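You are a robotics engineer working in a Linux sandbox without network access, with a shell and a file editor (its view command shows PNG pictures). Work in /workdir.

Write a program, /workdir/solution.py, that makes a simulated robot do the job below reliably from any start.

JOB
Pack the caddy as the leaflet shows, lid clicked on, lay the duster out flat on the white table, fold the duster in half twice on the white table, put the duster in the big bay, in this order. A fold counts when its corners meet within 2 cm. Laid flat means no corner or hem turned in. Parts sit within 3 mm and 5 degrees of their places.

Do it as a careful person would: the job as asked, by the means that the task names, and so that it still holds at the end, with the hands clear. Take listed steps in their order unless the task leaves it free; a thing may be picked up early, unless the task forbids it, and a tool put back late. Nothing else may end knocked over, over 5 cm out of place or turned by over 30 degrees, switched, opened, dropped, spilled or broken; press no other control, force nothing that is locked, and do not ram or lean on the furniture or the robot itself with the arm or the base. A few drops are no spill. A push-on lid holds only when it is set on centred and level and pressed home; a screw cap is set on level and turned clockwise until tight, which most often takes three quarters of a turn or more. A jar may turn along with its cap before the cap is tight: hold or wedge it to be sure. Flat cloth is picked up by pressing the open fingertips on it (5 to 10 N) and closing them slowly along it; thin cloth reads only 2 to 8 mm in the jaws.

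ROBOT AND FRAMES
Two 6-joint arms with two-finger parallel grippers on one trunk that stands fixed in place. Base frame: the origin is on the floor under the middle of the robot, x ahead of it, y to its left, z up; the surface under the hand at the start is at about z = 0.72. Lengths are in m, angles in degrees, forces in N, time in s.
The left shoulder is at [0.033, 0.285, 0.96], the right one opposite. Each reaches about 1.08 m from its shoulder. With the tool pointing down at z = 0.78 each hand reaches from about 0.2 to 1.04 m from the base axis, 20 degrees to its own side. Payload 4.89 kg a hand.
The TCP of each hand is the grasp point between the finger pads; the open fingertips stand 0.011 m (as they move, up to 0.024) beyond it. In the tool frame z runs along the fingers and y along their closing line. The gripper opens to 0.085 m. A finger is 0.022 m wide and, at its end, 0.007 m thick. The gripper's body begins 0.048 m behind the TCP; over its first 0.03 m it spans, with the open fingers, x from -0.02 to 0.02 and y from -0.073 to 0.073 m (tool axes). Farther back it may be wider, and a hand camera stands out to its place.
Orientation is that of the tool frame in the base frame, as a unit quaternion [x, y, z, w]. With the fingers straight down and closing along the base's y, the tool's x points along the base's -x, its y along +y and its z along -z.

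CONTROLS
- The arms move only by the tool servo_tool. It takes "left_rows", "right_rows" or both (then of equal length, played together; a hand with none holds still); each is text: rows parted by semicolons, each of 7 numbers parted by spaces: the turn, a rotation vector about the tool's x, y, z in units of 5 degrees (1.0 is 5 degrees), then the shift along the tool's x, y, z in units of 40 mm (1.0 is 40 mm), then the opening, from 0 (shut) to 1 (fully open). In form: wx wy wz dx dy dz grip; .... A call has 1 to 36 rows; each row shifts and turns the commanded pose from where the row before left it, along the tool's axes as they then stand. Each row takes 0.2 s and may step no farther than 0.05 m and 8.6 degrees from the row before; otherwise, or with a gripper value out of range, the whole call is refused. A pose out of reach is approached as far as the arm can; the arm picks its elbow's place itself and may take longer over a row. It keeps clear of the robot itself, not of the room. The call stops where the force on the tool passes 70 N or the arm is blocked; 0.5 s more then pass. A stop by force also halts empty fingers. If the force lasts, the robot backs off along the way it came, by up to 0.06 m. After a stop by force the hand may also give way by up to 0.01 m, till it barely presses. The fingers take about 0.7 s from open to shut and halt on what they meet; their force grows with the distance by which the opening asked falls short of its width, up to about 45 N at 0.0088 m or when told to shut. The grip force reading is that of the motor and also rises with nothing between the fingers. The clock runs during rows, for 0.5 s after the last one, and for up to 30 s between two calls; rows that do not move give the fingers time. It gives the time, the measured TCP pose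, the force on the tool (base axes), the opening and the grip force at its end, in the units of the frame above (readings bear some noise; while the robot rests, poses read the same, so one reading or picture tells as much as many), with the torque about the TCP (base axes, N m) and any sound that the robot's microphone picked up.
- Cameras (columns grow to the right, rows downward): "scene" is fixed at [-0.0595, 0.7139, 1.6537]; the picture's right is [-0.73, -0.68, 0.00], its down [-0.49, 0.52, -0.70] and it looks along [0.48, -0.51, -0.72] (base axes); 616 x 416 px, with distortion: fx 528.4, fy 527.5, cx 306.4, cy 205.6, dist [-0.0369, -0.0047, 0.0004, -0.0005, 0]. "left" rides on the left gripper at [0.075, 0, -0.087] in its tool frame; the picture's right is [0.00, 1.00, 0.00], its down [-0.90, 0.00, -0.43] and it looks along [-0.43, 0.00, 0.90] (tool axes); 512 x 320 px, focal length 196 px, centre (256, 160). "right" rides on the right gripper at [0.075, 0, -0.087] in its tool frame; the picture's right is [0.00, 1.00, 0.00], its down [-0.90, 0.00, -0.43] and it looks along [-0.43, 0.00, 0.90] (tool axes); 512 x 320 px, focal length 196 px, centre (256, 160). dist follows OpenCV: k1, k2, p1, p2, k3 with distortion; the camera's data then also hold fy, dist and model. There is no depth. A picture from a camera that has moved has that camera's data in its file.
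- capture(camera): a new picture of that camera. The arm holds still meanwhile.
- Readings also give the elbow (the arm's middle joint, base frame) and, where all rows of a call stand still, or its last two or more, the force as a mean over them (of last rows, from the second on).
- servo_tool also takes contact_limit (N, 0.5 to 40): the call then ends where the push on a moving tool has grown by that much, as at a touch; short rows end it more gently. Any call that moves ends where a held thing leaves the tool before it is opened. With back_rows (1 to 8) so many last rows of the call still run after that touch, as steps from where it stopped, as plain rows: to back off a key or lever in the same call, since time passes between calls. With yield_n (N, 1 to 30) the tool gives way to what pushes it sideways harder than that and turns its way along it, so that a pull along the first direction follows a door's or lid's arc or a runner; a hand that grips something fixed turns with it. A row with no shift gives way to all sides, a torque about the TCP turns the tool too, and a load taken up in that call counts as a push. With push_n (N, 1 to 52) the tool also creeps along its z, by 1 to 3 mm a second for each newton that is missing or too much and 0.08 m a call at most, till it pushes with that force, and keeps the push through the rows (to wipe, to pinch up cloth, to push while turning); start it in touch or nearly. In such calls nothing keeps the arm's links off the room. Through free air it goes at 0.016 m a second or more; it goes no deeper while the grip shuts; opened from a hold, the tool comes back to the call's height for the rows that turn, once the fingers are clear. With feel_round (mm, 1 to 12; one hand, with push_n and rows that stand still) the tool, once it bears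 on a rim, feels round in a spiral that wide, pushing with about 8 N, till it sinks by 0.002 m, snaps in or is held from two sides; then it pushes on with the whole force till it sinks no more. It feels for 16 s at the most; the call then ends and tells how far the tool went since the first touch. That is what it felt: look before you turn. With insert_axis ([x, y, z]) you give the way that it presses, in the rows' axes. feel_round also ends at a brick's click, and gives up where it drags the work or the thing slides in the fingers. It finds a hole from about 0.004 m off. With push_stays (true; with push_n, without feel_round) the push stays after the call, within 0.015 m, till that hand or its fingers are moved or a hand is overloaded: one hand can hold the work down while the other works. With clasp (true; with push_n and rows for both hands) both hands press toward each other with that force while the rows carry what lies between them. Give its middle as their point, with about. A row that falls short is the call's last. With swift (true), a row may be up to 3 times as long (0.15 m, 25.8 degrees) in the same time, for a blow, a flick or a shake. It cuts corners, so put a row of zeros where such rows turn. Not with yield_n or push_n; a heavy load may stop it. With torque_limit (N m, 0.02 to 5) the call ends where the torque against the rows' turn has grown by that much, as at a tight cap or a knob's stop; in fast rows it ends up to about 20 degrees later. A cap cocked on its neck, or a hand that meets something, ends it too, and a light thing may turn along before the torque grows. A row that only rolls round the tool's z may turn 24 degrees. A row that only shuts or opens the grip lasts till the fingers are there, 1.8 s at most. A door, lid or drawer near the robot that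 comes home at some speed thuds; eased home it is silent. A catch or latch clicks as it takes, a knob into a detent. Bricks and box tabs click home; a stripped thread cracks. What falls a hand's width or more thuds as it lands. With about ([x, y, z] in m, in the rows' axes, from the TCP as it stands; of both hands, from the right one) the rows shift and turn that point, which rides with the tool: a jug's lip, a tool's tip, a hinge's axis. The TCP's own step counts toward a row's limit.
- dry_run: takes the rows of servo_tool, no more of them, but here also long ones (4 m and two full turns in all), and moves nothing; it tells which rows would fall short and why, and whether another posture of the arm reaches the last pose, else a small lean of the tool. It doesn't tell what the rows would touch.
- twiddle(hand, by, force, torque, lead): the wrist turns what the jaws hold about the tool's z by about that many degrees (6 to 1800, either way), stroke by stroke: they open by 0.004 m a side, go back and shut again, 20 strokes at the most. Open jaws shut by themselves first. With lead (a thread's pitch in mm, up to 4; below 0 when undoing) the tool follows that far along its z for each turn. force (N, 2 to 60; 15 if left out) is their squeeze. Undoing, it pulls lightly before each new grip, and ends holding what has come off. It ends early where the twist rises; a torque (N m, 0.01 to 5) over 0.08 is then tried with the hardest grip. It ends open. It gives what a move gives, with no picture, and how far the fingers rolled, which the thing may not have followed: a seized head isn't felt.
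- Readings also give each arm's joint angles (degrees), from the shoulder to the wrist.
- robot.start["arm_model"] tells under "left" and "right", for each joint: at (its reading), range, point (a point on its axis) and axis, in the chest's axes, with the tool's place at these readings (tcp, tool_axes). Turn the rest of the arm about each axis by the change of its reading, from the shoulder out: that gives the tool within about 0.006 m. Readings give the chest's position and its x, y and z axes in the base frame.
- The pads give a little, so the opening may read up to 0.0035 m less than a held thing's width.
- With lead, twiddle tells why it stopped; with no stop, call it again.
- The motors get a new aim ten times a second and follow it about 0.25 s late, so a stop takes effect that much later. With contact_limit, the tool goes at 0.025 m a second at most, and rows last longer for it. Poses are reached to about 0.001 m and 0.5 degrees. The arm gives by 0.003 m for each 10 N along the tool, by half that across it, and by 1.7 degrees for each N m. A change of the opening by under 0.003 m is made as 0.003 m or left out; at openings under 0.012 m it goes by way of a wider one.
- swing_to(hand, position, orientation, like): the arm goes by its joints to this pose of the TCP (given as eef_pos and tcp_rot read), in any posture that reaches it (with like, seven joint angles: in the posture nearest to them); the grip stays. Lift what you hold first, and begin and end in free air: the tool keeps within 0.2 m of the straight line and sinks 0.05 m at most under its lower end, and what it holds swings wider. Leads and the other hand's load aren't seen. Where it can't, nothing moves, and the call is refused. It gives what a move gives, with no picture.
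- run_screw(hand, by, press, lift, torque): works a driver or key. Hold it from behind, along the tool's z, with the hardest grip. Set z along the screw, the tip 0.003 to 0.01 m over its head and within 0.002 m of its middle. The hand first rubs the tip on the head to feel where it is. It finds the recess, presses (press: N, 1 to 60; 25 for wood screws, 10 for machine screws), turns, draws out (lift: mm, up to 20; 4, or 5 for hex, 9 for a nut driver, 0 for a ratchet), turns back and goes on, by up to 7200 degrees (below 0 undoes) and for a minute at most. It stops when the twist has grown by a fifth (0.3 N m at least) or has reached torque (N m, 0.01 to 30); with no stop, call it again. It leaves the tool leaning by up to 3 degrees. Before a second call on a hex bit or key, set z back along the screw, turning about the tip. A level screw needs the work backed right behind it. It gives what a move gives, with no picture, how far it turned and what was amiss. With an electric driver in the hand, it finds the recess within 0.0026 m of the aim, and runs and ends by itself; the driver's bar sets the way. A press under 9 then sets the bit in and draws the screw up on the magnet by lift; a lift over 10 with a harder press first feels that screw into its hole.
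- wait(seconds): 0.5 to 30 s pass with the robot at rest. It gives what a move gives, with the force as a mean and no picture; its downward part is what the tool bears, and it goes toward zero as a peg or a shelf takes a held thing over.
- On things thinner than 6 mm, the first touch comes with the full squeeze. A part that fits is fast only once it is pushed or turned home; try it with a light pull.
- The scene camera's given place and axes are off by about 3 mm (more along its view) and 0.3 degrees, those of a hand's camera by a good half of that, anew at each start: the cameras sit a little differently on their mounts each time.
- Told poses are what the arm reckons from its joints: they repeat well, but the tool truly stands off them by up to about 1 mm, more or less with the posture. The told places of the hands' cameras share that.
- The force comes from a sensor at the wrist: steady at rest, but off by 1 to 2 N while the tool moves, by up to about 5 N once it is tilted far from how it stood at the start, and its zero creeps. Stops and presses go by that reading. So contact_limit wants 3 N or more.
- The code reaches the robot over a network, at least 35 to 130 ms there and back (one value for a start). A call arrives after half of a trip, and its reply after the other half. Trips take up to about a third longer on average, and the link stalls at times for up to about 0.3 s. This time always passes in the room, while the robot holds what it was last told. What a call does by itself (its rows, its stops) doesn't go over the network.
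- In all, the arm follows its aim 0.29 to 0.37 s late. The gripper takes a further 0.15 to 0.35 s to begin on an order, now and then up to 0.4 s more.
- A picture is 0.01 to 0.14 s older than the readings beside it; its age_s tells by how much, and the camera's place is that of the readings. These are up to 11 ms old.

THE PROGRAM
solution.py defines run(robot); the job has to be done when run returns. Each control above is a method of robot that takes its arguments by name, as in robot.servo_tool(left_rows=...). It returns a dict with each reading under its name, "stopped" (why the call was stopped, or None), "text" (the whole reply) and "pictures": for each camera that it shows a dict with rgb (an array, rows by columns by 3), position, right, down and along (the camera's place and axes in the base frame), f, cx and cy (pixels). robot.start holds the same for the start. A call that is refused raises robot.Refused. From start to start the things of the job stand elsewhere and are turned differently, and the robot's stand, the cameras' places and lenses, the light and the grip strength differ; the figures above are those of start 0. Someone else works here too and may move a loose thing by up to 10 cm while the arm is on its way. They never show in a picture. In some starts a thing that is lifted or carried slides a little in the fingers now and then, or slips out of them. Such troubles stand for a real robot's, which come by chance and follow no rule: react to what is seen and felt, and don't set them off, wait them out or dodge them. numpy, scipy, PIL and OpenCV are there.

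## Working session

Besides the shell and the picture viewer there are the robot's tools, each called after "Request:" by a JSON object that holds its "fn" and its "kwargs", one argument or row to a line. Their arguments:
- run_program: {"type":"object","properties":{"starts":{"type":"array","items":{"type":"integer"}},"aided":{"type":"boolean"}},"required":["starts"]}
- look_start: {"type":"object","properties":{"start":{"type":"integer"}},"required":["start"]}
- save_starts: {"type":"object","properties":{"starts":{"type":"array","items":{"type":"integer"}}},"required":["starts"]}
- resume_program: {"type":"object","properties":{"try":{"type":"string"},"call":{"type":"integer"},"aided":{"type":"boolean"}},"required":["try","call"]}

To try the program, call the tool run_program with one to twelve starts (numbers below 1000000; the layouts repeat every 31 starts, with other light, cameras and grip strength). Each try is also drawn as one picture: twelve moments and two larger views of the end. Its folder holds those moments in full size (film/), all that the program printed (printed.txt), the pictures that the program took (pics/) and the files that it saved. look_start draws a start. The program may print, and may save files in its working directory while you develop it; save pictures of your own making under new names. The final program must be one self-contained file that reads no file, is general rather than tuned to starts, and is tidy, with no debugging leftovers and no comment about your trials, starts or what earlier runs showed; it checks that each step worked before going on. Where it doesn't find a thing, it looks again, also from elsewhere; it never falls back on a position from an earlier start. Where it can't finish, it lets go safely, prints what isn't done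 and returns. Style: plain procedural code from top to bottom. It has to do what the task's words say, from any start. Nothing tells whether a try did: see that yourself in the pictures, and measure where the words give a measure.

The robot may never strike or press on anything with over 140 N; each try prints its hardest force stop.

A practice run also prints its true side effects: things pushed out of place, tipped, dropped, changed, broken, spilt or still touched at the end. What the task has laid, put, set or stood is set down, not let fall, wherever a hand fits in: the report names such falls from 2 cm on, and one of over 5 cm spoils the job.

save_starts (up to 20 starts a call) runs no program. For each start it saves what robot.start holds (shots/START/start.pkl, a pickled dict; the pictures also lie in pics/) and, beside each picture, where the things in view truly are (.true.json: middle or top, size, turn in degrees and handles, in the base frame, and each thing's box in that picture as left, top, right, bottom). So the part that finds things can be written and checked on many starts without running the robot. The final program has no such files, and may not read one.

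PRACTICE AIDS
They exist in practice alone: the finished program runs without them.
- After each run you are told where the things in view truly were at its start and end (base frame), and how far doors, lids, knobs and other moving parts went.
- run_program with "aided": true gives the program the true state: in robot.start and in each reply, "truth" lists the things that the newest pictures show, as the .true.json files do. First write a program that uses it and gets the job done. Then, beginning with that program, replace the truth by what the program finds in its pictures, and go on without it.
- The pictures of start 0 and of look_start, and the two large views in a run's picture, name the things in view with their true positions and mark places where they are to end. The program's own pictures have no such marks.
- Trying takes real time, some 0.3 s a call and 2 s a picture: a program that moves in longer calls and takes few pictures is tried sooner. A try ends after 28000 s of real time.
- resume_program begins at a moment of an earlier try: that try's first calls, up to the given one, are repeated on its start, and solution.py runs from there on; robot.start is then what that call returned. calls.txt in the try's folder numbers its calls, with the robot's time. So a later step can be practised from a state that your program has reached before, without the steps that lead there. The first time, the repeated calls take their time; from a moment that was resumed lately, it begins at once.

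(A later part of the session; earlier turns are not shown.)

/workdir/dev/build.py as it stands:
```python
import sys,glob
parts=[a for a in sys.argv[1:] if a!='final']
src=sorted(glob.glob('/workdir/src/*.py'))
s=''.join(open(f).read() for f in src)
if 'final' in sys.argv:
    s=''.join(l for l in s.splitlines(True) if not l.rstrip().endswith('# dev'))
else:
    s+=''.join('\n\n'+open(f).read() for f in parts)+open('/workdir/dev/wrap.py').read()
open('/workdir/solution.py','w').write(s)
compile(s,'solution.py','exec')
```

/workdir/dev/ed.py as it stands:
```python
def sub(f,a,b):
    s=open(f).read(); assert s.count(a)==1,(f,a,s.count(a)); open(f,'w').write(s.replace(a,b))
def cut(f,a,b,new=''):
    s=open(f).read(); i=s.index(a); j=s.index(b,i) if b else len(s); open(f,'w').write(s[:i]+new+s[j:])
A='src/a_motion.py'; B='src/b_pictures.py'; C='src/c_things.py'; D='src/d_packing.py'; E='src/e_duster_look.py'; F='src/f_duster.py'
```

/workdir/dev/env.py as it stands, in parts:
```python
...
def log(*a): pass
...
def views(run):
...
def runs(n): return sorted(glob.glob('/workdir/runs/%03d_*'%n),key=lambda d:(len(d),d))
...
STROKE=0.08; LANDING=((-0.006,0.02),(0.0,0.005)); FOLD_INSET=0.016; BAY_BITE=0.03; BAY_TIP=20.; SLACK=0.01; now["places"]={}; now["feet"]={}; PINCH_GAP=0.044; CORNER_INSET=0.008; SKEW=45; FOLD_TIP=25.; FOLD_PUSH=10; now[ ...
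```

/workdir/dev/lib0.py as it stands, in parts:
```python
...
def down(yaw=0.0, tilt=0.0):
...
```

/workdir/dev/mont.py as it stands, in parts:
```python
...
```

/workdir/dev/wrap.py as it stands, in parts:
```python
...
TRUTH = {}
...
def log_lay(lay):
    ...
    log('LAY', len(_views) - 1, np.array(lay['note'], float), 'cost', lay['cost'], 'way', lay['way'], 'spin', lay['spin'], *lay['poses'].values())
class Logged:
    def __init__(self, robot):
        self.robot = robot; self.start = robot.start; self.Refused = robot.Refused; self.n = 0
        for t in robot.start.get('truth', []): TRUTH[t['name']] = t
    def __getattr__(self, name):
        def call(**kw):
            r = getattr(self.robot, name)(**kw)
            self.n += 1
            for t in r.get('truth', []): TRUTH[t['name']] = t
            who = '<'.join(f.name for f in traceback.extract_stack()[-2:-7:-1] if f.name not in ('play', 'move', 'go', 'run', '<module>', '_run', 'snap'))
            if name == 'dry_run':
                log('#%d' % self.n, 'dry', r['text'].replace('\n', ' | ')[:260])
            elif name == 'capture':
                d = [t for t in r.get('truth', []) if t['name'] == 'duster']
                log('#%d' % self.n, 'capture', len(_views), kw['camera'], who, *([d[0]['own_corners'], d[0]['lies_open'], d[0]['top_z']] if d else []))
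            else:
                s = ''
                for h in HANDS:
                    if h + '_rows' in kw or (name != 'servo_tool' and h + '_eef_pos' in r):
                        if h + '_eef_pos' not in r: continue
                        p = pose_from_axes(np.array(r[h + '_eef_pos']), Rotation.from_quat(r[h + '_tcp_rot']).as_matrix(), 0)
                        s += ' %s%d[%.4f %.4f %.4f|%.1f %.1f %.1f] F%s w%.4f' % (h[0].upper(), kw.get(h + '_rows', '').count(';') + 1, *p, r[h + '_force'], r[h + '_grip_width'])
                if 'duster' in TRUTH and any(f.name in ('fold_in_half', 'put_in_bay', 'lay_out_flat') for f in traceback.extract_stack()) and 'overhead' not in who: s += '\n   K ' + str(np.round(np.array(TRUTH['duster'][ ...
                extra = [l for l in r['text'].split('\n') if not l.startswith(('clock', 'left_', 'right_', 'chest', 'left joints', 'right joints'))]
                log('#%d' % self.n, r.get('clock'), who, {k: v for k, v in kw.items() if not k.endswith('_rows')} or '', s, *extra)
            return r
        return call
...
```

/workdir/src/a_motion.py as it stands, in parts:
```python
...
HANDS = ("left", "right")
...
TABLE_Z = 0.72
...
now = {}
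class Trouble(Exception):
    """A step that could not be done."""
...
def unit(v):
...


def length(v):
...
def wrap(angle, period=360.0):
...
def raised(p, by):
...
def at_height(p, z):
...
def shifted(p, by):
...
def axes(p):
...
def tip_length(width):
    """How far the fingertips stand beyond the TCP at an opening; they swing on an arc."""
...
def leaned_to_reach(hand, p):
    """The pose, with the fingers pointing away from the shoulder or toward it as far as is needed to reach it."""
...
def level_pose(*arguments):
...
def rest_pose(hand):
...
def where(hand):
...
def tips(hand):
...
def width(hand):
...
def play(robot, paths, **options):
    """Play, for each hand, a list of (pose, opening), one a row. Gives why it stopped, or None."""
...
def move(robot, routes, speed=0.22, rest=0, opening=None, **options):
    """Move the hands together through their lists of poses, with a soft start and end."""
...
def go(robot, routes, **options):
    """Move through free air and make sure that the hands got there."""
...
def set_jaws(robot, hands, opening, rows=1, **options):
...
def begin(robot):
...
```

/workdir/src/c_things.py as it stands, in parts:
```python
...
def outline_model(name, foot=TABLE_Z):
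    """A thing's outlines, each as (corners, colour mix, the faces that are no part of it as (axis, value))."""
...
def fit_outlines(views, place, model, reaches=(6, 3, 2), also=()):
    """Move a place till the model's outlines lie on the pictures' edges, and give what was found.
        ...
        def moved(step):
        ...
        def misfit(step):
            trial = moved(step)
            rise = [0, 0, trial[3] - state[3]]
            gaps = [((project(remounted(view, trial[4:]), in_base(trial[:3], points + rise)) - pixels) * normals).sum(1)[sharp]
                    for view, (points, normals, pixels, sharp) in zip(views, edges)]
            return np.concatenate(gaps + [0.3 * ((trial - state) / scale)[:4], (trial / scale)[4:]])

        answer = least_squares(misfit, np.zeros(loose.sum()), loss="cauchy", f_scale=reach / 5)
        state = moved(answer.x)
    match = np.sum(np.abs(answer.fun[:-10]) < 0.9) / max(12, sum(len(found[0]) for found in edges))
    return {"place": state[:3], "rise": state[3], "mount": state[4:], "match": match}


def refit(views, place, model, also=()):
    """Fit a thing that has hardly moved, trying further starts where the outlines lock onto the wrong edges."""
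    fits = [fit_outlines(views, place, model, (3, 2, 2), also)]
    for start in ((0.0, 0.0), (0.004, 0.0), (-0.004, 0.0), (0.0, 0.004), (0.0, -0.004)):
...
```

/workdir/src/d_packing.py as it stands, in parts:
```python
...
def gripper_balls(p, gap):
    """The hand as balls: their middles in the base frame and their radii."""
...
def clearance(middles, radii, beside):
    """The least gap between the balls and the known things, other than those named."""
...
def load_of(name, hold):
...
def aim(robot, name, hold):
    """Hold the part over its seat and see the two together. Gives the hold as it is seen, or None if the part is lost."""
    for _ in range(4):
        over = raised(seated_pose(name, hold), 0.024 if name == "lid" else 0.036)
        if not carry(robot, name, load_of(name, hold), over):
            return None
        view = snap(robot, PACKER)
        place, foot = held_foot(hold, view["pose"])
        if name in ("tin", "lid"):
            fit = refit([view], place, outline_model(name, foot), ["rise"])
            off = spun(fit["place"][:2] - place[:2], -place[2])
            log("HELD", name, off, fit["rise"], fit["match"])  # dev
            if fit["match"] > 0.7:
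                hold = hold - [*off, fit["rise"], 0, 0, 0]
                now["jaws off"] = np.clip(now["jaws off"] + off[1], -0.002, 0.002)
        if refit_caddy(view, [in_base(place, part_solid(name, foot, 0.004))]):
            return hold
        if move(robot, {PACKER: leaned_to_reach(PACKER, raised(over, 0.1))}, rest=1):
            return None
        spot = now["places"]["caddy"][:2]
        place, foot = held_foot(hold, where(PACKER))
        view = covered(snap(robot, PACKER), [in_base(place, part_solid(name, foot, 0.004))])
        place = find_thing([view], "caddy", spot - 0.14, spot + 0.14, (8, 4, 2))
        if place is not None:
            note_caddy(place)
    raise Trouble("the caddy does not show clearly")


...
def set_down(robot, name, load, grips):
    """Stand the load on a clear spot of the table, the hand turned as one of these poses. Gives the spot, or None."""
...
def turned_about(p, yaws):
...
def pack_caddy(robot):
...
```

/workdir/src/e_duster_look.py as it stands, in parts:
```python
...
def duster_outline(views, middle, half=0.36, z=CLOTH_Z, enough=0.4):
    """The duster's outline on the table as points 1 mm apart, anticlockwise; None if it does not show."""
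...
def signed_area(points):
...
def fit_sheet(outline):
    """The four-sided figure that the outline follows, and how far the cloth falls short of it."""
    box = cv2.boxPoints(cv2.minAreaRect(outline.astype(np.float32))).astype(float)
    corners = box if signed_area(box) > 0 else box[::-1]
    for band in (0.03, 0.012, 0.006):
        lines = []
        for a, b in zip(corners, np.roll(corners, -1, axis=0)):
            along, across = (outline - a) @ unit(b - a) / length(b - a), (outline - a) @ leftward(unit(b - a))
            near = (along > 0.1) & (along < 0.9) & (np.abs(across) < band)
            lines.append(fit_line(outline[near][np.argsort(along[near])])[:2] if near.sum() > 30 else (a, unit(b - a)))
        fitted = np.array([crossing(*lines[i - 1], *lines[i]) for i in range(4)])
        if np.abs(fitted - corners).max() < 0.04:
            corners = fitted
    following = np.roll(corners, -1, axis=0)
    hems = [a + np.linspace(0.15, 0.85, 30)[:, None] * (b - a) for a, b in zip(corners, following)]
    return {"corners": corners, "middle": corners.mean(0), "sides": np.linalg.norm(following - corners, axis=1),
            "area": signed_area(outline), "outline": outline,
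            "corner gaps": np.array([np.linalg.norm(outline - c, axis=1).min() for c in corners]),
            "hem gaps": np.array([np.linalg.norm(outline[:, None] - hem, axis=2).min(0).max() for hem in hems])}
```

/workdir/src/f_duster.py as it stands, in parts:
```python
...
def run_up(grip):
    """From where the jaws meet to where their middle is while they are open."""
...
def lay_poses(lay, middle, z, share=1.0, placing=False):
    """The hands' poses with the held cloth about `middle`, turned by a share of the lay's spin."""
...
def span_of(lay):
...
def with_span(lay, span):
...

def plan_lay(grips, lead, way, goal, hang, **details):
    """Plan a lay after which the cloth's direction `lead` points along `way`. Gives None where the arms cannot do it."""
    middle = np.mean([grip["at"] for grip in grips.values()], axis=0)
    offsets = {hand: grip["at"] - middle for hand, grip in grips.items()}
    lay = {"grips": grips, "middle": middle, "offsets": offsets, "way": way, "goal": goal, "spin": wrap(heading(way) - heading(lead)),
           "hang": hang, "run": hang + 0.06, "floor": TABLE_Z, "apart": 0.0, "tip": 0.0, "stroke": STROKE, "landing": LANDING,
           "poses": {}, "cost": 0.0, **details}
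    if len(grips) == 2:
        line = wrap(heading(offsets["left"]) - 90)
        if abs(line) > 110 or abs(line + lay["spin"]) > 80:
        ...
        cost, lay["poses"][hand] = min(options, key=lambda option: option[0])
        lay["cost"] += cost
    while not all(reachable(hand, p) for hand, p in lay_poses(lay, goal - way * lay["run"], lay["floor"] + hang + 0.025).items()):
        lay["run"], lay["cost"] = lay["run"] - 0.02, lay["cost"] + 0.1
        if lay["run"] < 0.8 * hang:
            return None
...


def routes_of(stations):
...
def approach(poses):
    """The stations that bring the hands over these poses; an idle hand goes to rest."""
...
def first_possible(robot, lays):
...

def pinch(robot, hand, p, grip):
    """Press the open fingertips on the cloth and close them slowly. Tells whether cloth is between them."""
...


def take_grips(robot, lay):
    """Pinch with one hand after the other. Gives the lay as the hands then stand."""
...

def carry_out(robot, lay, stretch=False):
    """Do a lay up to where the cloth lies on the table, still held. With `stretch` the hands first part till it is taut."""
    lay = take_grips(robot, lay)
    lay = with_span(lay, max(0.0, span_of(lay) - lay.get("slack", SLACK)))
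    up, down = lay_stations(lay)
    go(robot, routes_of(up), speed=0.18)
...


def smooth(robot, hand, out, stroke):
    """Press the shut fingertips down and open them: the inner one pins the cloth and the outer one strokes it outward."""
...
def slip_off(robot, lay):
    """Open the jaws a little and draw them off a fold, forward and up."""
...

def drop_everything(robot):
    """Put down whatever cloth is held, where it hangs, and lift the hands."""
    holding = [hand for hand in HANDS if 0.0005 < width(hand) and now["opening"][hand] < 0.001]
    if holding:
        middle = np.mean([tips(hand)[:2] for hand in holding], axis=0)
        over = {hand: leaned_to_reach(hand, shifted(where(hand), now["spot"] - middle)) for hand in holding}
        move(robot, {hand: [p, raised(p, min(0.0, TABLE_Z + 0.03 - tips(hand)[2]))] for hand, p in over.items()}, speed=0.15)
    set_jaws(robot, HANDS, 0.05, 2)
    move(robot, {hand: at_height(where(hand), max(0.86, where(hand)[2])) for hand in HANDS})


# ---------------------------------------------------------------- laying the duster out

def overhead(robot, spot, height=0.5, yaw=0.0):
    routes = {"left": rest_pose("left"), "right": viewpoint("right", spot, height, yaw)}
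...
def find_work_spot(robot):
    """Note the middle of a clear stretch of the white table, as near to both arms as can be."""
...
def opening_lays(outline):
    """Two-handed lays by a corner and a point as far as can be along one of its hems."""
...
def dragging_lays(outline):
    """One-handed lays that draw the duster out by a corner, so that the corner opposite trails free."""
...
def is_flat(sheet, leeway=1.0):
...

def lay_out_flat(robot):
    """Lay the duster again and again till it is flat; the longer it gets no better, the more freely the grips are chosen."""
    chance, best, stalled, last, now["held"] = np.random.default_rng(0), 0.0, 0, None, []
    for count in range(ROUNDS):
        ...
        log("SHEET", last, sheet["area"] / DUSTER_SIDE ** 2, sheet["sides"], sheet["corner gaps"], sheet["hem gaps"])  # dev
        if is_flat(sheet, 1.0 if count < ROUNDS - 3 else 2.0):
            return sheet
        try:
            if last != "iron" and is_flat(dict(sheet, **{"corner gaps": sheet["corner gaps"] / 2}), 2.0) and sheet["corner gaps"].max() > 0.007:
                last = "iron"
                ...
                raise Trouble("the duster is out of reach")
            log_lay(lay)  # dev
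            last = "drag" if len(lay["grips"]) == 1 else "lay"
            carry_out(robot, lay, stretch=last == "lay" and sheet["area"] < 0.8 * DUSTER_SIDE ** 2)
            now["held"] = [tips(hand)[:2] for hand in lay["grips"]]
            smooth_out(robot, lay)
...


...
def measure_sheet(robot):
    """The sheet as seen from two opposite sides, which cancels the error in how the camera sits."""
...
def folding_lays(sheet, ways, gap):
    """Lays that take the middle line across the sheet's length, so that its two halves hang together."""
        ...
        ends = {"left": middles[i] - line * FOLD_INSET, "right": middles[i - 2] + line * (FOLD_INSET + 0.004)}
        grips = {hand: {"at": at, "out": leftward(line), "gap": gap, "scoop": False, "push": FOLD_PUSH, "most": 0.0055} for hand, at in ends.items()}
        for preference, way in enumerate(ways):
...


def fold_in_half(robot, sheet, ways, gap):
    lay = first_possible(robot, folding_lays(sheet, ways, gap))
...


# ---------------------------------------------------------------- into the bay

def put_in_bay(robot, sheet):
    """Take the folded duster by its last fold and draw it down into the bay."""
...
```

```bash
cd /workdir && cat > dev/t.py <<'P'
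from env import *
R=[]
for n in (17,18):
  for d in runs(n):
    if not os.path.exists(d+'/views.pkl'): continue
    for i,v in enumerate(views(d)):
        if 'look_at_duster' not in v['who'] or 'duster' not in v['truth']: continue
        t=v['truth']['duster']
        if t['lies_open']<0.94: continue
        K=np.array(t['own_corners']); s=fit_sheet(duster_outline([v],np.array(t['centre'][:2])))
        o=s['outline']; T=np.array([o[np.argmax(o@unit(c-s['middle']))] for c in s['corners']])
        K=K[[np.argmin(np.linalg.norm(K[:,:2]-c,axis=1)) for c in s['corners']]]
        for a in (0,1):
            R.append([length(K[a,:2]-K[a+2,:2]),length(T[a]-T[a+2]),length(s['corners'][a]-s['corners'][a+2]),max(s['corner gaps'][[a,a+2]]),max(K[[a,a+2],2])-0.721])
R=np.array(R)*1000
for r in R[np.argsort(R[:,3])][::2]: print('true %.0f tips %+.0f lines %+.0f gap %.0f z %.0f'%(r[0],r[1]-r[0],r[2]-r[0],r[3],r[4]),end=' | ')
P
python3 dev/t.py
```

```text
true 468 tips -7 lines -8 gap 1 z 7 | true 471 tips -5 lines -4 gap 2 z 1 | true 471 tips -9 lines -6 gap 2 z 1 | true 477 tips -13 lines -12 gap 3 z 0 | true 460 tips -8 lines -5 gap 3 z 0 | true 474 tips -3 lines -0 gap 3 z 2 | true 474 tips -4 lines -6 gap 3 z 0 | true 474 tips -4 lines -5 gap 3 z 0 | true 458 tips -9 lines -3 gap 4 z 8 | true 476 tips -9 lines -5 gap 4 z 2 | true 476 tips -9 lines -6 gap 4 z 2 | true 463 tips -10 lines -8 gap 4 z 8 | true 466 tips +2 lines +5 gap 4 z 2 | true 458 tips -10 lines -4 gap 4 z 8 | true 466 tips +2 lines +6 gap 4 z 2 | true 455 tips -7 lines -2 gap 5 z 13 | true 463 tips -15 lines -8 gap 5 z 0 | true 458 tips -9 lines -0 gap 5 z 8 | true 462 tips -6 lines +3 gap 5 z 5 | true 475 tips -4 lines +4 gap 6 z 2 | true 462 tips -7 lines +4 gap 6 z 5 | true 466 tips -7 lines +0 gap 6 z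 9 | true 455 tips -10 lines -2 gap 7 z 3 | true 468 tips -9 lines -1 gap 7 z 0 | true 463 tips -13 lines -2 gap 7 z 0 | true 468 tips -9 lines -1 gap 7 z 0 | true 452 tips -11 lines -2 gap 8 z 5 | true 463 tips -13 lines +1 gap 9 z 0 | true 459 tips -6 lines +4 gap 9 z 5 | true 459 tips -7 lines +4 gap 9 z 5 | true 451 tips +4 lines +17 gap 10 z 0 | true 454 tips -6 lines +6 gap 11 z 6 | true 459 tips -9 lines -3 gap 11 z 6 | true 447 tips -7 lines +10 gap 12 z 4 | true 456 tips -8 lines +3 gap 12 z 2 | true 433 tips +13 lines +22 gap 13 z 12 | true 433 tips +12 lines +22 gap 14 z 12 | true 448 tips -6 lines +16 gap 15 z 4 | true 439 tips +5 lines +21 gap 16 z 0 | true 448 tips -4 lines +23 gap 16 z 0 | true 439 tips +5 lines +22 gap 16 z 0 | true 438 tips +1 lines +20 gap 16 z 0 | true 438 tips -0 lines +14 gap 16 z 12 | true 444 tips +1 lines +19 gap 16 z 0 | true 439 tips +1 lines +19 gap 17 z 0 | true 432 tips +8 lines +28 gap 17 z 9 | true 449 tips -14 lines +10 gap 18 z 0 | true 440 tips +9 lines +29 gap 20 z 12 | true 435 tips +3 lines +32 gap 21 z 0 | true 426 tips +9 lines +32 gap 21 z 0 | true 445 tips +4 lines +22 gap 21 z 1 | true 441 tips -14 lines +16 gap 21 z 1 | true 428 tips +2 lines +35 gap 21 z 19 | true 422 tips +20 lines +47 gap 22 z 2 | true 423 tips +2 lines +40 gap 22 z 18 | true 422 tips +19 lines +47 gap 23 z 2 | true 425 tips +2 lines +36 gap 24 z 19 | true 413 tips +22 lines +51 gap 24 z 3 | true 454 tips -14 lines +6 gap 25 z 6 | true 414 tips +17 lines +50 gap 25 z 0 | true 412 tips +10 lines +42 gap 26 z 2 | true 422 tips +2 lines +35 gap 26 z 4 | true 412 tips +13 lines +50 gap 27 z 2 | true 412 tips +7 lines +51 gap 27 z 19 | true 412 tips +19 lines +54 gap 28 z 0 | true 413 tips +22 lines +56 gap 30 z 3 | true 415 tips +24 lines +58 gap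 31 z 2 | true 441 tips -7 lines +26 gap 31 z 0 | true 401 tips +24 lines +60 gap 34 z 0 | true 409 tips +19 lines +59 gap 37 z 1 | true 386 tips +26 lines +76 gap 49 z 1 | 
```

```bash
cd /workdir
cat > dev/e.py <<'P'
exec(open('dev/ed.py').read())
# --- mount fit: robust on the edges only
sub(C,'''            return np.concatenate(gaps + [0.3 * ((trial - state) / scale)[:4], (trial / scale)[4:]])

        answer = least_squares(misfit, np.zeros(loose.sum()), loss="cauchy", f_scale=reach / 5)
        state = moved(answer.x)
    match = np.sum(np.abs(answer.fun[:-10]) < 0.9) / max(12, sum(len(found[0]) for found in edges))''',
'''            return np.concatenate(gaps + [0.3 * ((trial - state) / scale)[:4], (trial / scale)[4:]])

        def loss(squares):
            """Edges far off count for little; the last ten terms, which hold the fit near its start, count in full."""
            eased = np.stack([np.log1p(squares), 1 / (1 + squares), -1 / (1 + squares) ** 2])
            eased[:, -6:] = [squares[-6:], np.ones(6), np.zeros(6)]
            return eased

        answer = least_squares(misfit, np.zeros(loose.sum()), loss=loss, f_scale=reach / 5)
        state = moved(answer.x)
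    match = np.sum(np.abs(answer.fun[:-10]) < 0.9) / max(12, sum(len(found[0]) for found in edges))''')
sub(C,"Edges far off count for little; the last ten terms, which hold the fit near its start, count in full.","Edges far off count for little; the last six terms, which keep the mount's error small, count in full.")
P
python3 dev/e.py && cat > dev/t.py <<'P'
from env import *
now['packed']=[]
for d in runs(18):
    V=views(d); vs=[v for v in V if 'learn_camera' in v['who']][:3]
    line=[l for l in open(d+'/log.txt') if l.startswith('FIND caddy')][0]
    caddy=np.array(eval(line.split('] ')[1]+']'))
    fit=fit_outlines(vs,caddy,outline_model('caddy'),(10,5,2,2),['mount'])
    t=vs[0]['truth']['polishing caddy']
    print(d[-3:],(fit['mount']*[1e3,1e3,1e3,1,1,1]).round(2),round(fit['match'],2),fit['place'].round(4),t.get('centre'),t.get('turn'),[l for l in open(d+'/log.txt') if l.startswith('MOUNT')][0].split('] ')[-1].strip())
P
python3 dev/t.py
```

```text
155 [-0.44  1.48 -2.89 -0.2   0.13  0.09] 0.99 [ 0.4078  0.2091 -0.037 ] [0.408, 0.21, 0.734] None 0.9852 [0.4079, 0.2084, -0.3991]
156 [ 0.45 -0.6   1.38 -0.13  0.2   0.06] 0.99 [ 0.5586  0.259  -0.0631] [0.558, 0.26, 0.734] None 0.9941 [0.5586, 0.2591, 0.0316]
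157 [-1.43  0.57 -2.87 -0.38  0.24  0.15] 0.97 [ 0.5576  0.2601 -0.1669] [0.558, 0.26, 0.734] None 0.9752 [0.5577, 0.259, -0.7716]
158 [ 2.12  0.36  1.75 -0.01 -0.04 -0.04] 0.97 [ 0.7099  0.4094 -0.0571] [0.708, 0.41, 0.734] None 0.9741 [0.7099, 0.4094, -0.0902]
159 [-0.61  1.14 -2.06 -0.02 -0.04  0.01] 0.96 [0.7074 0.3592 0.0265] [0.708, 0.36, 0.734] None 0.9596 [0.7074, 0.3592, 0.0264]
160 [ 0.84 -1.47 -3.15 -0.18  0.07  0.01] 0.97 [ 0.6567  0.2578 -0.3157] [0.658, 0.26, 0.734] None 0.9748 [0.6567, 0.2579, -0.3038]
161 [ 0.3   0.42  1.07 -0.19 -0.05 -0.05] 0.98 [ 0.7079  0.3104 -0.1353] [0.708, 0.31, 0.734] None 0.9847 [0.7079, 0.3104, -0.1168]
162 [-0.38  0.99  4.35 -0.13  0.04  0.01] 0.97 [0.759  0.3092 0.0434] [0.758, 0.31, 0.734] None 0.9694 [0.759, 0.3092, 0.0465]
163 [ 0.57  0.7  -0.1  -0.02 -0.15 -0.09] 0.95 [0.6586 0.3603 0.0549] [0.658, 0.36, 0.734] None 0.9536 [0.6585, 0.361, 0.4133]
164 [ 1.5   0.66 -0.69  0.2   0.02 -0.  ] 0.97 [ 0.5578  0.2585 -0.1299] [0.558, 0.26, 0.734] None 0.9707 [0.5578, 0.2585, -0.1469]
165 [ 1.05  0.5  -1.55 -0.24 -0.09 -0.1 ] 0.99 [ 0.5567  0.2585 -0.0759] [0.558, 0.26, 0.734] None 0.9853 [0.553, 0.278, 11.028]
166 [ 0.47 -0.35 -2.73 -0.18 -0.22 -0.08] 1.0 [ 0.5583  0.2597 -0.2903] [0.558, 0.26, 0.734] None 0.996 [0.5584, 0.2595, -0.3935]
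```

```bash
cd /workdir && cat > dev/e.py <<'P'
exec(open('dev/ed.py').read())
# --- regrip after a big slide
sub(D,'''            if fit["match"] > 0.7:
                hold = hold - [*off, fit["rise"], 0, 0, 0]
''','''            if fit["match"] > 0.7:
                hold = hold - [*off, fit["rise"], 0, 0, 0]
                if length(off) > 0.005 or fit["rise"] < -0.007:
                    set_down(robot, name, load_of(name, hold), turned_about(hold, (0, 40)))
                    return None
''')
sub(D,"Gives the hold as it is seen, or None if the part is lost.","Gives the hold as it is seen, or None if the part is no longer held.\n\n    A part that has slid far in the jaws is set down.")
# --- the hands keep apart
sub(F,'''def plan_lay(''','''def hands_apart(lay):
    """Whether the two hands stay clear of each other at their grips and where they lay the cloth down."""
    for poses in (lay["poses"], lay_poses(lay, lay["goal"], lay["floor"], placing=True)):
        (left, left_radii), (right, right_radii) = [gripper_balls(p, lay["grips"][hand]["gap"]) for hand, p in poses.items()]
        if (np.linalg.norm(left[:, None] - right, axis=2) - left_radii[:, None] - right_radii).min() < 0.012:
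            return False
    return True


def plan_lay(''')
sub(F,'''        lay["cost"] += cost
''','''        lay["cost"] += cost
    if len(grips) == 2 and not hands_apart(lay):
        return None
''')
cut(F,'def pinch(','def carry_out(','''def press(robot, hand, p, gap, push):
    """Set the fingertips down on the cloth and keep them pressed there."""
    go(robot, {hand: [raised(p, 0.012), p]}, opening=gap, speed=0.15)
    play(robot, {hand: [(p, gap)] * 5}, push_n=push, push_stays=True)


def pinch(robot, hand, p, grip):
    """Press the open fingertips on the cloth and scoop slowly. Tells whether cloth is between them."""
    start = shifted(p, run_up(grip))
    go(robot, {hand: [raised(start, 0.012), start]}, opening=grip["gap"], speed=0.15)
    closing = [(start + (p - start) * share, grip["gap"] * (1 - share)) for share in np.arange(1, PINCH_ROWS + 1) / PINCH_ROWS]
    play(robot, {hand: [(start, grip["gap"])] * 4 + closing}, push_n=PINCH_PUSH)
    move(robot, {hand: raised(where(hand), 0.006)}, opening=0.0, rest=1)
    log("PINCH", hand, grip["gap"], PINCH_PUSH, width(hand))  # dev
    return width(hand) > 0.0013


def scoop_in_turn(robot, lay):
    """Pinch with one hand after the other, wider and farther in where nothing is caught. Gives the lay as the hands then stand."""
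    places = {}
    for hand, grip in lay["grips"].items():
        for more in (0.0, 0.008, 0.016):
            inward = -grip["out"] * 1.4 * more
            if more and width(hand) > 0.0005:
                smooth(robot, hand, grip["out"], grip["gap"])
            if more:
                go(robot, {hand: raised(where(hand), 0.015)}, opening=grip["gap"] + more, rest=2)
            lay = dict(lay, poses={**lay["poses"], hand: shifted(lay["poses"][hand], inward / (1 + (more > 0.01)))})
            if len(lay["grips"]) == 2 and not hands_apart(lay):
                break
            if pinch(robot, hand, lay["poses"][hand], dict(grip, gap=grip["gap"] + more)):
                places[hand] = grip["at"] + inward
                break
        if hand not in places:
            raise Trouble("the pinch did not take")
    middle = np.mean(list(places.values()), axis=0)
    return dict(lay, middle=middle, offsets={hand: place - middle for hand, place in places.items()})


def pinch_together(robot, lay):
    """Press both hands' open fingertips on the cloth and close them at once, so that it is drawn in evenly."""
    gap, paths = lay["grips"]["left"]["gap"], {}
    for hand, p in lay["poses"].items():
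        press(robot, hand, p, gap, FOLD_PUSH)
    for hand in HANDS:
        p, paths[hand] = where(hand), []
        for row in range(1, 14):
            asked, reached = [gap * np.clip(1 - late / 10, 0, 1) for late in (row, row - 1.5)]
            back = axes(p)[:, 2] * (tip_length(gap) - tip_length(reached))
            paths[hand].append((raised(p + [*back, 0, 0, 0], 0.0012 * max(0, row - 9)), asked))
    if FOLD_LOG:  # dev
        for a, b in ((0, 3), (3, 6), (6, 9), (9, 13)):  # dev
            play(robot, {hand: [(q - (paths[hand][a - 1][0] - where(hand) if a else 0), g) for q, g in paths[hand][a:b]] for hand in HANDS})  # dev
    else:  # dev
        play(robot, paths)
    move(robot, {hand: raised(where(hand), 0.003) for hand in HANDS}, opening=0.0, rest=1)
    for hand in HANDS: log("PINCH", hand, gap, FOLD_PUSH, width(hand))  # dev


''')
sub(F,'''    lay = take_grips(robot, lay)
    lay = with_span(lay, max(0.0, span_of(lay) - lay.get("slack", SLACK)))
''','''    lay = with_span(lay, max(0.0, span_of(lay) - lay.get("slack", SLACK)))
''')
sub(F,'''def carry_out(robot, lay, stretch=False):
    """Do a lay up to where the cloth lies on the table, still held.''','''def reach_for(robot, lay):
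    now["opening"].update({hand: grip["gap"] for hand, grip in lay["grips"].items()})
    go(robot, routes_of(approach(lay["poses"])))


def carry_out(robot, lay, stretch=False):
    """Lift the pinched cloth and lay it on the table, still held.''')
sub(F,'''            carry_out(robot, lay, stretch=last''','''            reach_for(robot, lay)
            carry_out(robot, scoop_in_turn(robot, lay), stretch=last''')
sub(F,'''    log_lay(lay)  # dev
    carry_out(robot, lay)
    set_jaws(robot, ["left"], 0.022)''','''    log_lay(lay)  # dev
    reach_for(robot, lay)
    carry_out(robot, scoop_in_turn(robot, lay))
    set_jaws(robot, ["left"], 0.022)''')
sub(F,', "scoop": False, "push": FOLD_PUSH, "most": 0.0055}',', "scoop": False}')
cut(F,'def fold_in_half(','# ---------------------------------------------------------------- into the bay','''def fold_in_half(robot, sheet, ways, gap, least):
    for _ in range(3):
        lay = first_possible(robot, folding_lays(sheet, ways, gap))
        if lay is None:
            raise Trouble("the duster's middle line is out of reach")
        log_lay(lay)  # dev
        reach_for(robot, lay)
        pinch_together(robot, lay)
        if all(least < width(hand) < 0.0055 for hand in HANDS):
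            carry_out(robot, lay)
            slip_off(robot, lay)
            now["spine"] = lay["way"]
            return measure_sheet(robot)
        log("TROUBLE", "fold pinch no good")  # dev
        for hand in HANDS:
            smooth(robot, hand, np.zeros(2), gap + 0.006)
        move(robot, {hand: leaned_to_reach(hand, raised(where(hand), 0.04)) for hand in HANDS})
        sheet = measure_sheet(robot)
    raise Trouble("the duster could not be pinched for folding")


''')
# --- squaring up
sub(E,'''            "area": signed_area(outline), "outline": outline,
''','''            "area": signed_area(outline), "outline": outline,
            "tips": np.array([outline[np.argmax(outline @ out)] + 0.003 * out for out in map(unit, corners - corners.mean(0))]),
''')
sub(F,'''def lay_out_flat(robot):''','''def skew_of(sheet):
    """By how much the first diagonal is longer than the second."""
    points = (sheet["corners"] + sheet["tips"]) / 2
    return length(points[0] - points[2]) - length(points[1] - points[3])


def square_up(robot, sheet):
    """Put a fingertip on each end of the shorter diagonal and draw them apart."""
    skew = skew_of(sheet)
    ends = sorted(sheet["tips"][int(skew > 0)::2], key=lambda end: -end[1])
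    poses, pulls = {}, {}
    for hand, end, other in zip(HANDS, ends, ends[::-1]):
        out = unit(end - other)
        pulls[hand] = out * (abs(skew) / 4 + SQUARE_MORE)
        options = [level_pose(hand, end - out * 0.024, TABLE_Z + 0.006, yaw, 0.0, (0.0, 0.0), pulls[hand]) for yaw in range(-90, 91, 30)]
        options = [p for p in options if p is not None and clearance(*gripper_balls(p, 0.0), []) > 0.006]
        if not options:
            raise Trouble("the duster's corner is out of reach")
        poses[hand] = min(options, key=lambda p: length(p[4:]) + abs(p[3]) / 30)
    log("SQUARE", skew, *poses.values())  # dev
    now["opening"].update({hand: 0.0 for hand in HANDS})
    go(robot, routes_of(approach(poses)))
    for hand, p in poses.items():
        press(robot, hand, p, 0.0, 5)
    move(robot, {hand: shifted(where(hand), pull) for hand, pull in pulls.items()}, speed=0.015, rest=2)
    move(robot, {hand: leaned_to_reach(hand, raised(where(hand), 0.04)) for hand in HANDS})


def lay_out_flat(robot):''')
sub(F,'''        if is_flat(sheet, 1.0 if count < ROUNDS - 3 else 2.0):
            return sheet
        try:
''','''        log("SKEW", skew_of(sheet), true_skew(sheet))  # dev
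        flat = is_flat(sheet, 1.0 if count < ROUNDS - 3 else 1.5)
        if flat and (abs(skew_of(sheet)) < 0.006 or squarings >= 3):
            return sheet
        try:
            if flat:
                last, squarings = "square", squarings + 1
                square_up(robot, sheet)
                continue
''')
sub(F,'chance, best, stalled, last, now["held"] = np.random.default_rng(0), 0.0, 0, None, []','chance, best, stalled, squarings, last, now["held"] = np.random.default_rng(0), 0.0, 0, 0, None, []')
sub('dev/wrap.py','class Logged:','''def true_skew(sheet):
    if 'duster' not in TRUTH: return 0.0
    K = np.array(TRUTH['duster']['own_corners'])[:, :2]
    K = K[[np.argmin(np.linalg.norm(K - c, axis=1)) for c in sheet['corners']]]
    return np.array([length(K[0] - K[2]), length(K[1] - K[3])])
class Logged:''')
P
python3 dev/e.py && cat > dev/x4.py <<'P'
def meet(tag):
    K = np.array(TRUTH['duster']['own_corners'])
    log('MEET', tag, sorted(round(length(K[i] - K[j]) * 1000) for i in range(4) for j in range(i)), TRUTH['duster']['lies_open'], TRUTH['duster']['top_z'])
def run(robot):
    global PINCH_ROWS, PINCH_PUSH, PINCH_GAP, SPREAD_PUSH, STROKE, LANDING, CORNER_INSET, SKEW, SLACK, ROUNDS, FOLD_TIP, FOLD_PUSH, BAY_BITE, BAY_TIP, FOLD_INSET, FOLD_LOG, SQUARE_MORE
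    begin(robot)
    seed = int(robot.start['pictures']['scene']['rgb'].astype(int).sum()); rng = np.random.default_rng(seed)
    PINCH_ROWS = 6; PINCH_PUSH = 8; PINCH_GAP = 0.044; SLACK = 0.008; FOLD_TIP = 25.0; SKEW = 45; BAY_BITE = 0.03; BAY_TIP = 10.0; ROUNDS = 13
    CORNER_INSET = float(rng.choice([0.017, 0.028])); SQUARE_MORE = 0.0015
    SPREAD_PUSH = 5; STROKE = 0.078; LANDING = ((-0.03, 0.018), (0.0, 0.005)) if rng.integers(2) else ((-0.006, 0.02), (0.0, 0.005))
    FOLD_INSET = 0.016; FOLD_PUSH = int(rng.choice([9, 14])); gap2 = float(rng.choice([0.03, 0.058])); FOLD_LOG = rng.integers(4) == 0
    log('PARAMS', 'in', CORNER_INSET, 'low', int(LANDING[0][0] < -0.01), 'push', FOLD_PUSH, 'gap2', gap2, 'log', int(FOLD_LOG))
    pack_caddy(robot)
    find_work_spot(robot)
    lay_out_flat(robot); sheet = measure_sheet(robot); meet('flat')
    sheet = fold_in_half(robot, sheet, (225, 45, 240, 60, 180, 0), 0.054, 0.0013); meet('fold1')
    sheet = fold_in_half(robot, sheet, (180, 150, 210, 0), gap2, 0.00225); meet('fold2')
    put_in_bay(robot, sheet); meet('bay')
P
cat >> dev/env.py <<'P'
SQUARE_MORE=0.0015
P
cat > dev/t.py <<'P'
from env import *
import time
for inset in (0.017,0.028):
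  CORNER_INSET=inset
  for d in runs(18)[:4]:
    V=views(d); o=[]
    for v in V:
        if 'lay' not in v or len(v['lay']['grips'])<1 or 'lay_out_flat' not in v['who']: continue
        line=[l for l in open(d+'/log.txt') if l.startswith('SPOT')][0]; now['spot']=np.array(eval(line[5:].split('] ')[0]+']'))
        t=time.time(); out=duster_outline([v],np.array(v['truth']['duster']['centre'][:2])); L=opening_lays(out); o.append('%d/%d(%.1fs)'%(len(L),len(dragging_lays(out)),time.time()-t))
    print(inset,d[-3:],*o)
P
python3 dev/t.py; python3 dev/build.py dev/x4.py
```

```text
0.017 155 14/34(0.4s) 18/55(0.6s) 10/20(0.3s) 21/24(0.5s) 18/19(0.5s) 28/33(0.6s)
0.017 156 5/35(0.3s) 10/25(0.3s) 9/23(0.3s) 13/24(0.4s) 24/30(0.5s) 27/30(0.6s) 28/39(0.7s) 20/25(0.4s) 20/24(0.5s) 23/30(0.6s)
0.017 157 6/30(0.3s) 11/24(0.3s) 20/35(0.5s) 17/19(0.4s)
0.017 158 14/40(0.4s) 16/35(0.4s) 18/24(0.4s) 14/25(0.5s) 18/25(0.5s) 14/20(0.5s)
0.028 155 14/34(0.4s) 18/55(0.6s) 10/20(0.3s) 21/24(0.5s) 18/19(0.4s) 28/33(0.6s)
0.028 156 5/35(0.3s) 10/25(0.3s) 9/23(0.3s) 13/24(0.3s) 24/30(0.5s) 27/30(0.6s) 28/39(0.6s) 20/25(0.4s) 20/24(0.4s) 23/30(0.5s)
0.028 157 6/30(0.3s) 11/24(0.3s) 20/35(0.5s) 17/19(0.4s)
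0.028 158 14/40(0.4s) 16/35(0.4s) 18/24(0.4s) 14/25(0.4s) 18/25(0.5s) 14/20(0.5s)
```

```bash
cd /workdir && sed -i 's/^  CORNER_INSET=inset/  import env; env.CORNER_INSET=inset/' dev/t.py && python3 dev/t.py | sed -E 's/\([0-9.]+s\)//g'
```

```text
0.017 155 14/34 18/55 10/20 23/24 18/19 28/33
0.017 156 5/35 10/25 9/24 13/24 24/30 27/30 28/39 20/25 20/24 24/30
0.017 157 6/30 13/24 20/35 17/19
0.017 158 14/40 16/35 18/24 14/25 18/25 14/20
0.028 155 14/34 18/55 11/20 23/24 18/19 29/33
0.028 156 5/35 10/25 9/24 13/24 24/30 27/30 28/39 20/25 20/24 24/30
0.028 157 6/30 13/24 20/35 17/20
0.028 158 14/40 16/35 18/24 14/25 19/25 14/20
```

```bash
cd /workdir && cat > dev/e.py <<'P'
exec(open('dev/ed.py').read())
cut(F,'def drop_everything(','# ---------------------------------------------------------------- laying the duster out','''def drop_everything(robot):
    """Put down whatever cloth is held, and lift the hands."""
    holding = [hand for hand in HANDS if 0.0005 < width(hand) and now["opening"][hand] < 0.001]
    if any(tips(hand)[2] > TABLE_Z + 0.04 for hand in holding):
        way = now["spot"] - np.mean([tips(hand)[:2] for hand in holding], axis=0)
        routes = {hand: [where(hand), leaned_to_reach(hand, shifted(where(hand), way))] if hand in holding else
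                  [leaned_to_reach(hand, at_height(where(hand), max(0.92, where(hand)[2]))), rest_pose(hand)] for hand in HANDS}
        move(robot, routes, speed=0.15)
        move(robot, {hand: raised(where(hand), min(0.0, TABLE_Z + 0.015 - tips(hand)[2])) for hand in holding}, speed=0.15)
    set_jaws(robot, HANDS, 0.04, 2)
    move(robot, {hand: leaned_to_reach(hand, at_height(where(hand), max(0.86, where(hand)[2]))) for hand in HANDS})


''')
P
python3 dev/e.py; cat > dev/t.py <<'P'
from env import *
import env; env.CORNER_INSET=0.028
d=runs(18)[1]; V=views(d)
line=[l for l in open(d+'/log.txt') if l.startswith('SPOT')][0]; now['spot']=np.array(eval(line[5:].split('] ')[0]+']'))
for v in V:
    if 'lay' not in v: continue
    out=duster_outline([v],np.array(v['truth']['duster']['centre'][:2])); o=[]
    for lay in opening_lays(out):
        (a,ra),(b,rb)=[gripper_balls(p,0.044) for p in lay['poses'].values()]
        o.append((round(span_of(lay)*1000),round((np.linalg.norm(a[:,None]-b,axis=2)-ra[:,None]-rb).min()*1000)))
    print(sorted(o)[:5])
P
python3 dev/t.py; python3 dev/build.py dev/x4.py
```

```text
[(101, 66), (132, 82), (134, 109), (162, 118), (165, 119)]
[(132, 85), (140, 91), (163, 118), (173, 121), (191, 115)]
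[(158, 99), (190, 127), (190, 127), (203, 119), (209, 120)]
[(138, 90), (138, 92), (170, 105), (171, 121), (171, 121)]
[(124, 61), (138, 90), (138, 90), (154, 104), (155, 93)]
[(130, 85), (142, 90), (159, 99), (162, 118), (169, 104)]
[(121, 81), (121, 81), (153, 115), (153, 115), (154, 96)]
[(138, 92), (172, 121), (180, 108), (181, 108), (181, 108)]
[(183, 109), (184, 86), (215, 102), (215, 134), (217, 104)]
[(181, 108), (184, 110), (193, 114), (199, 117), (208, 111)]
```

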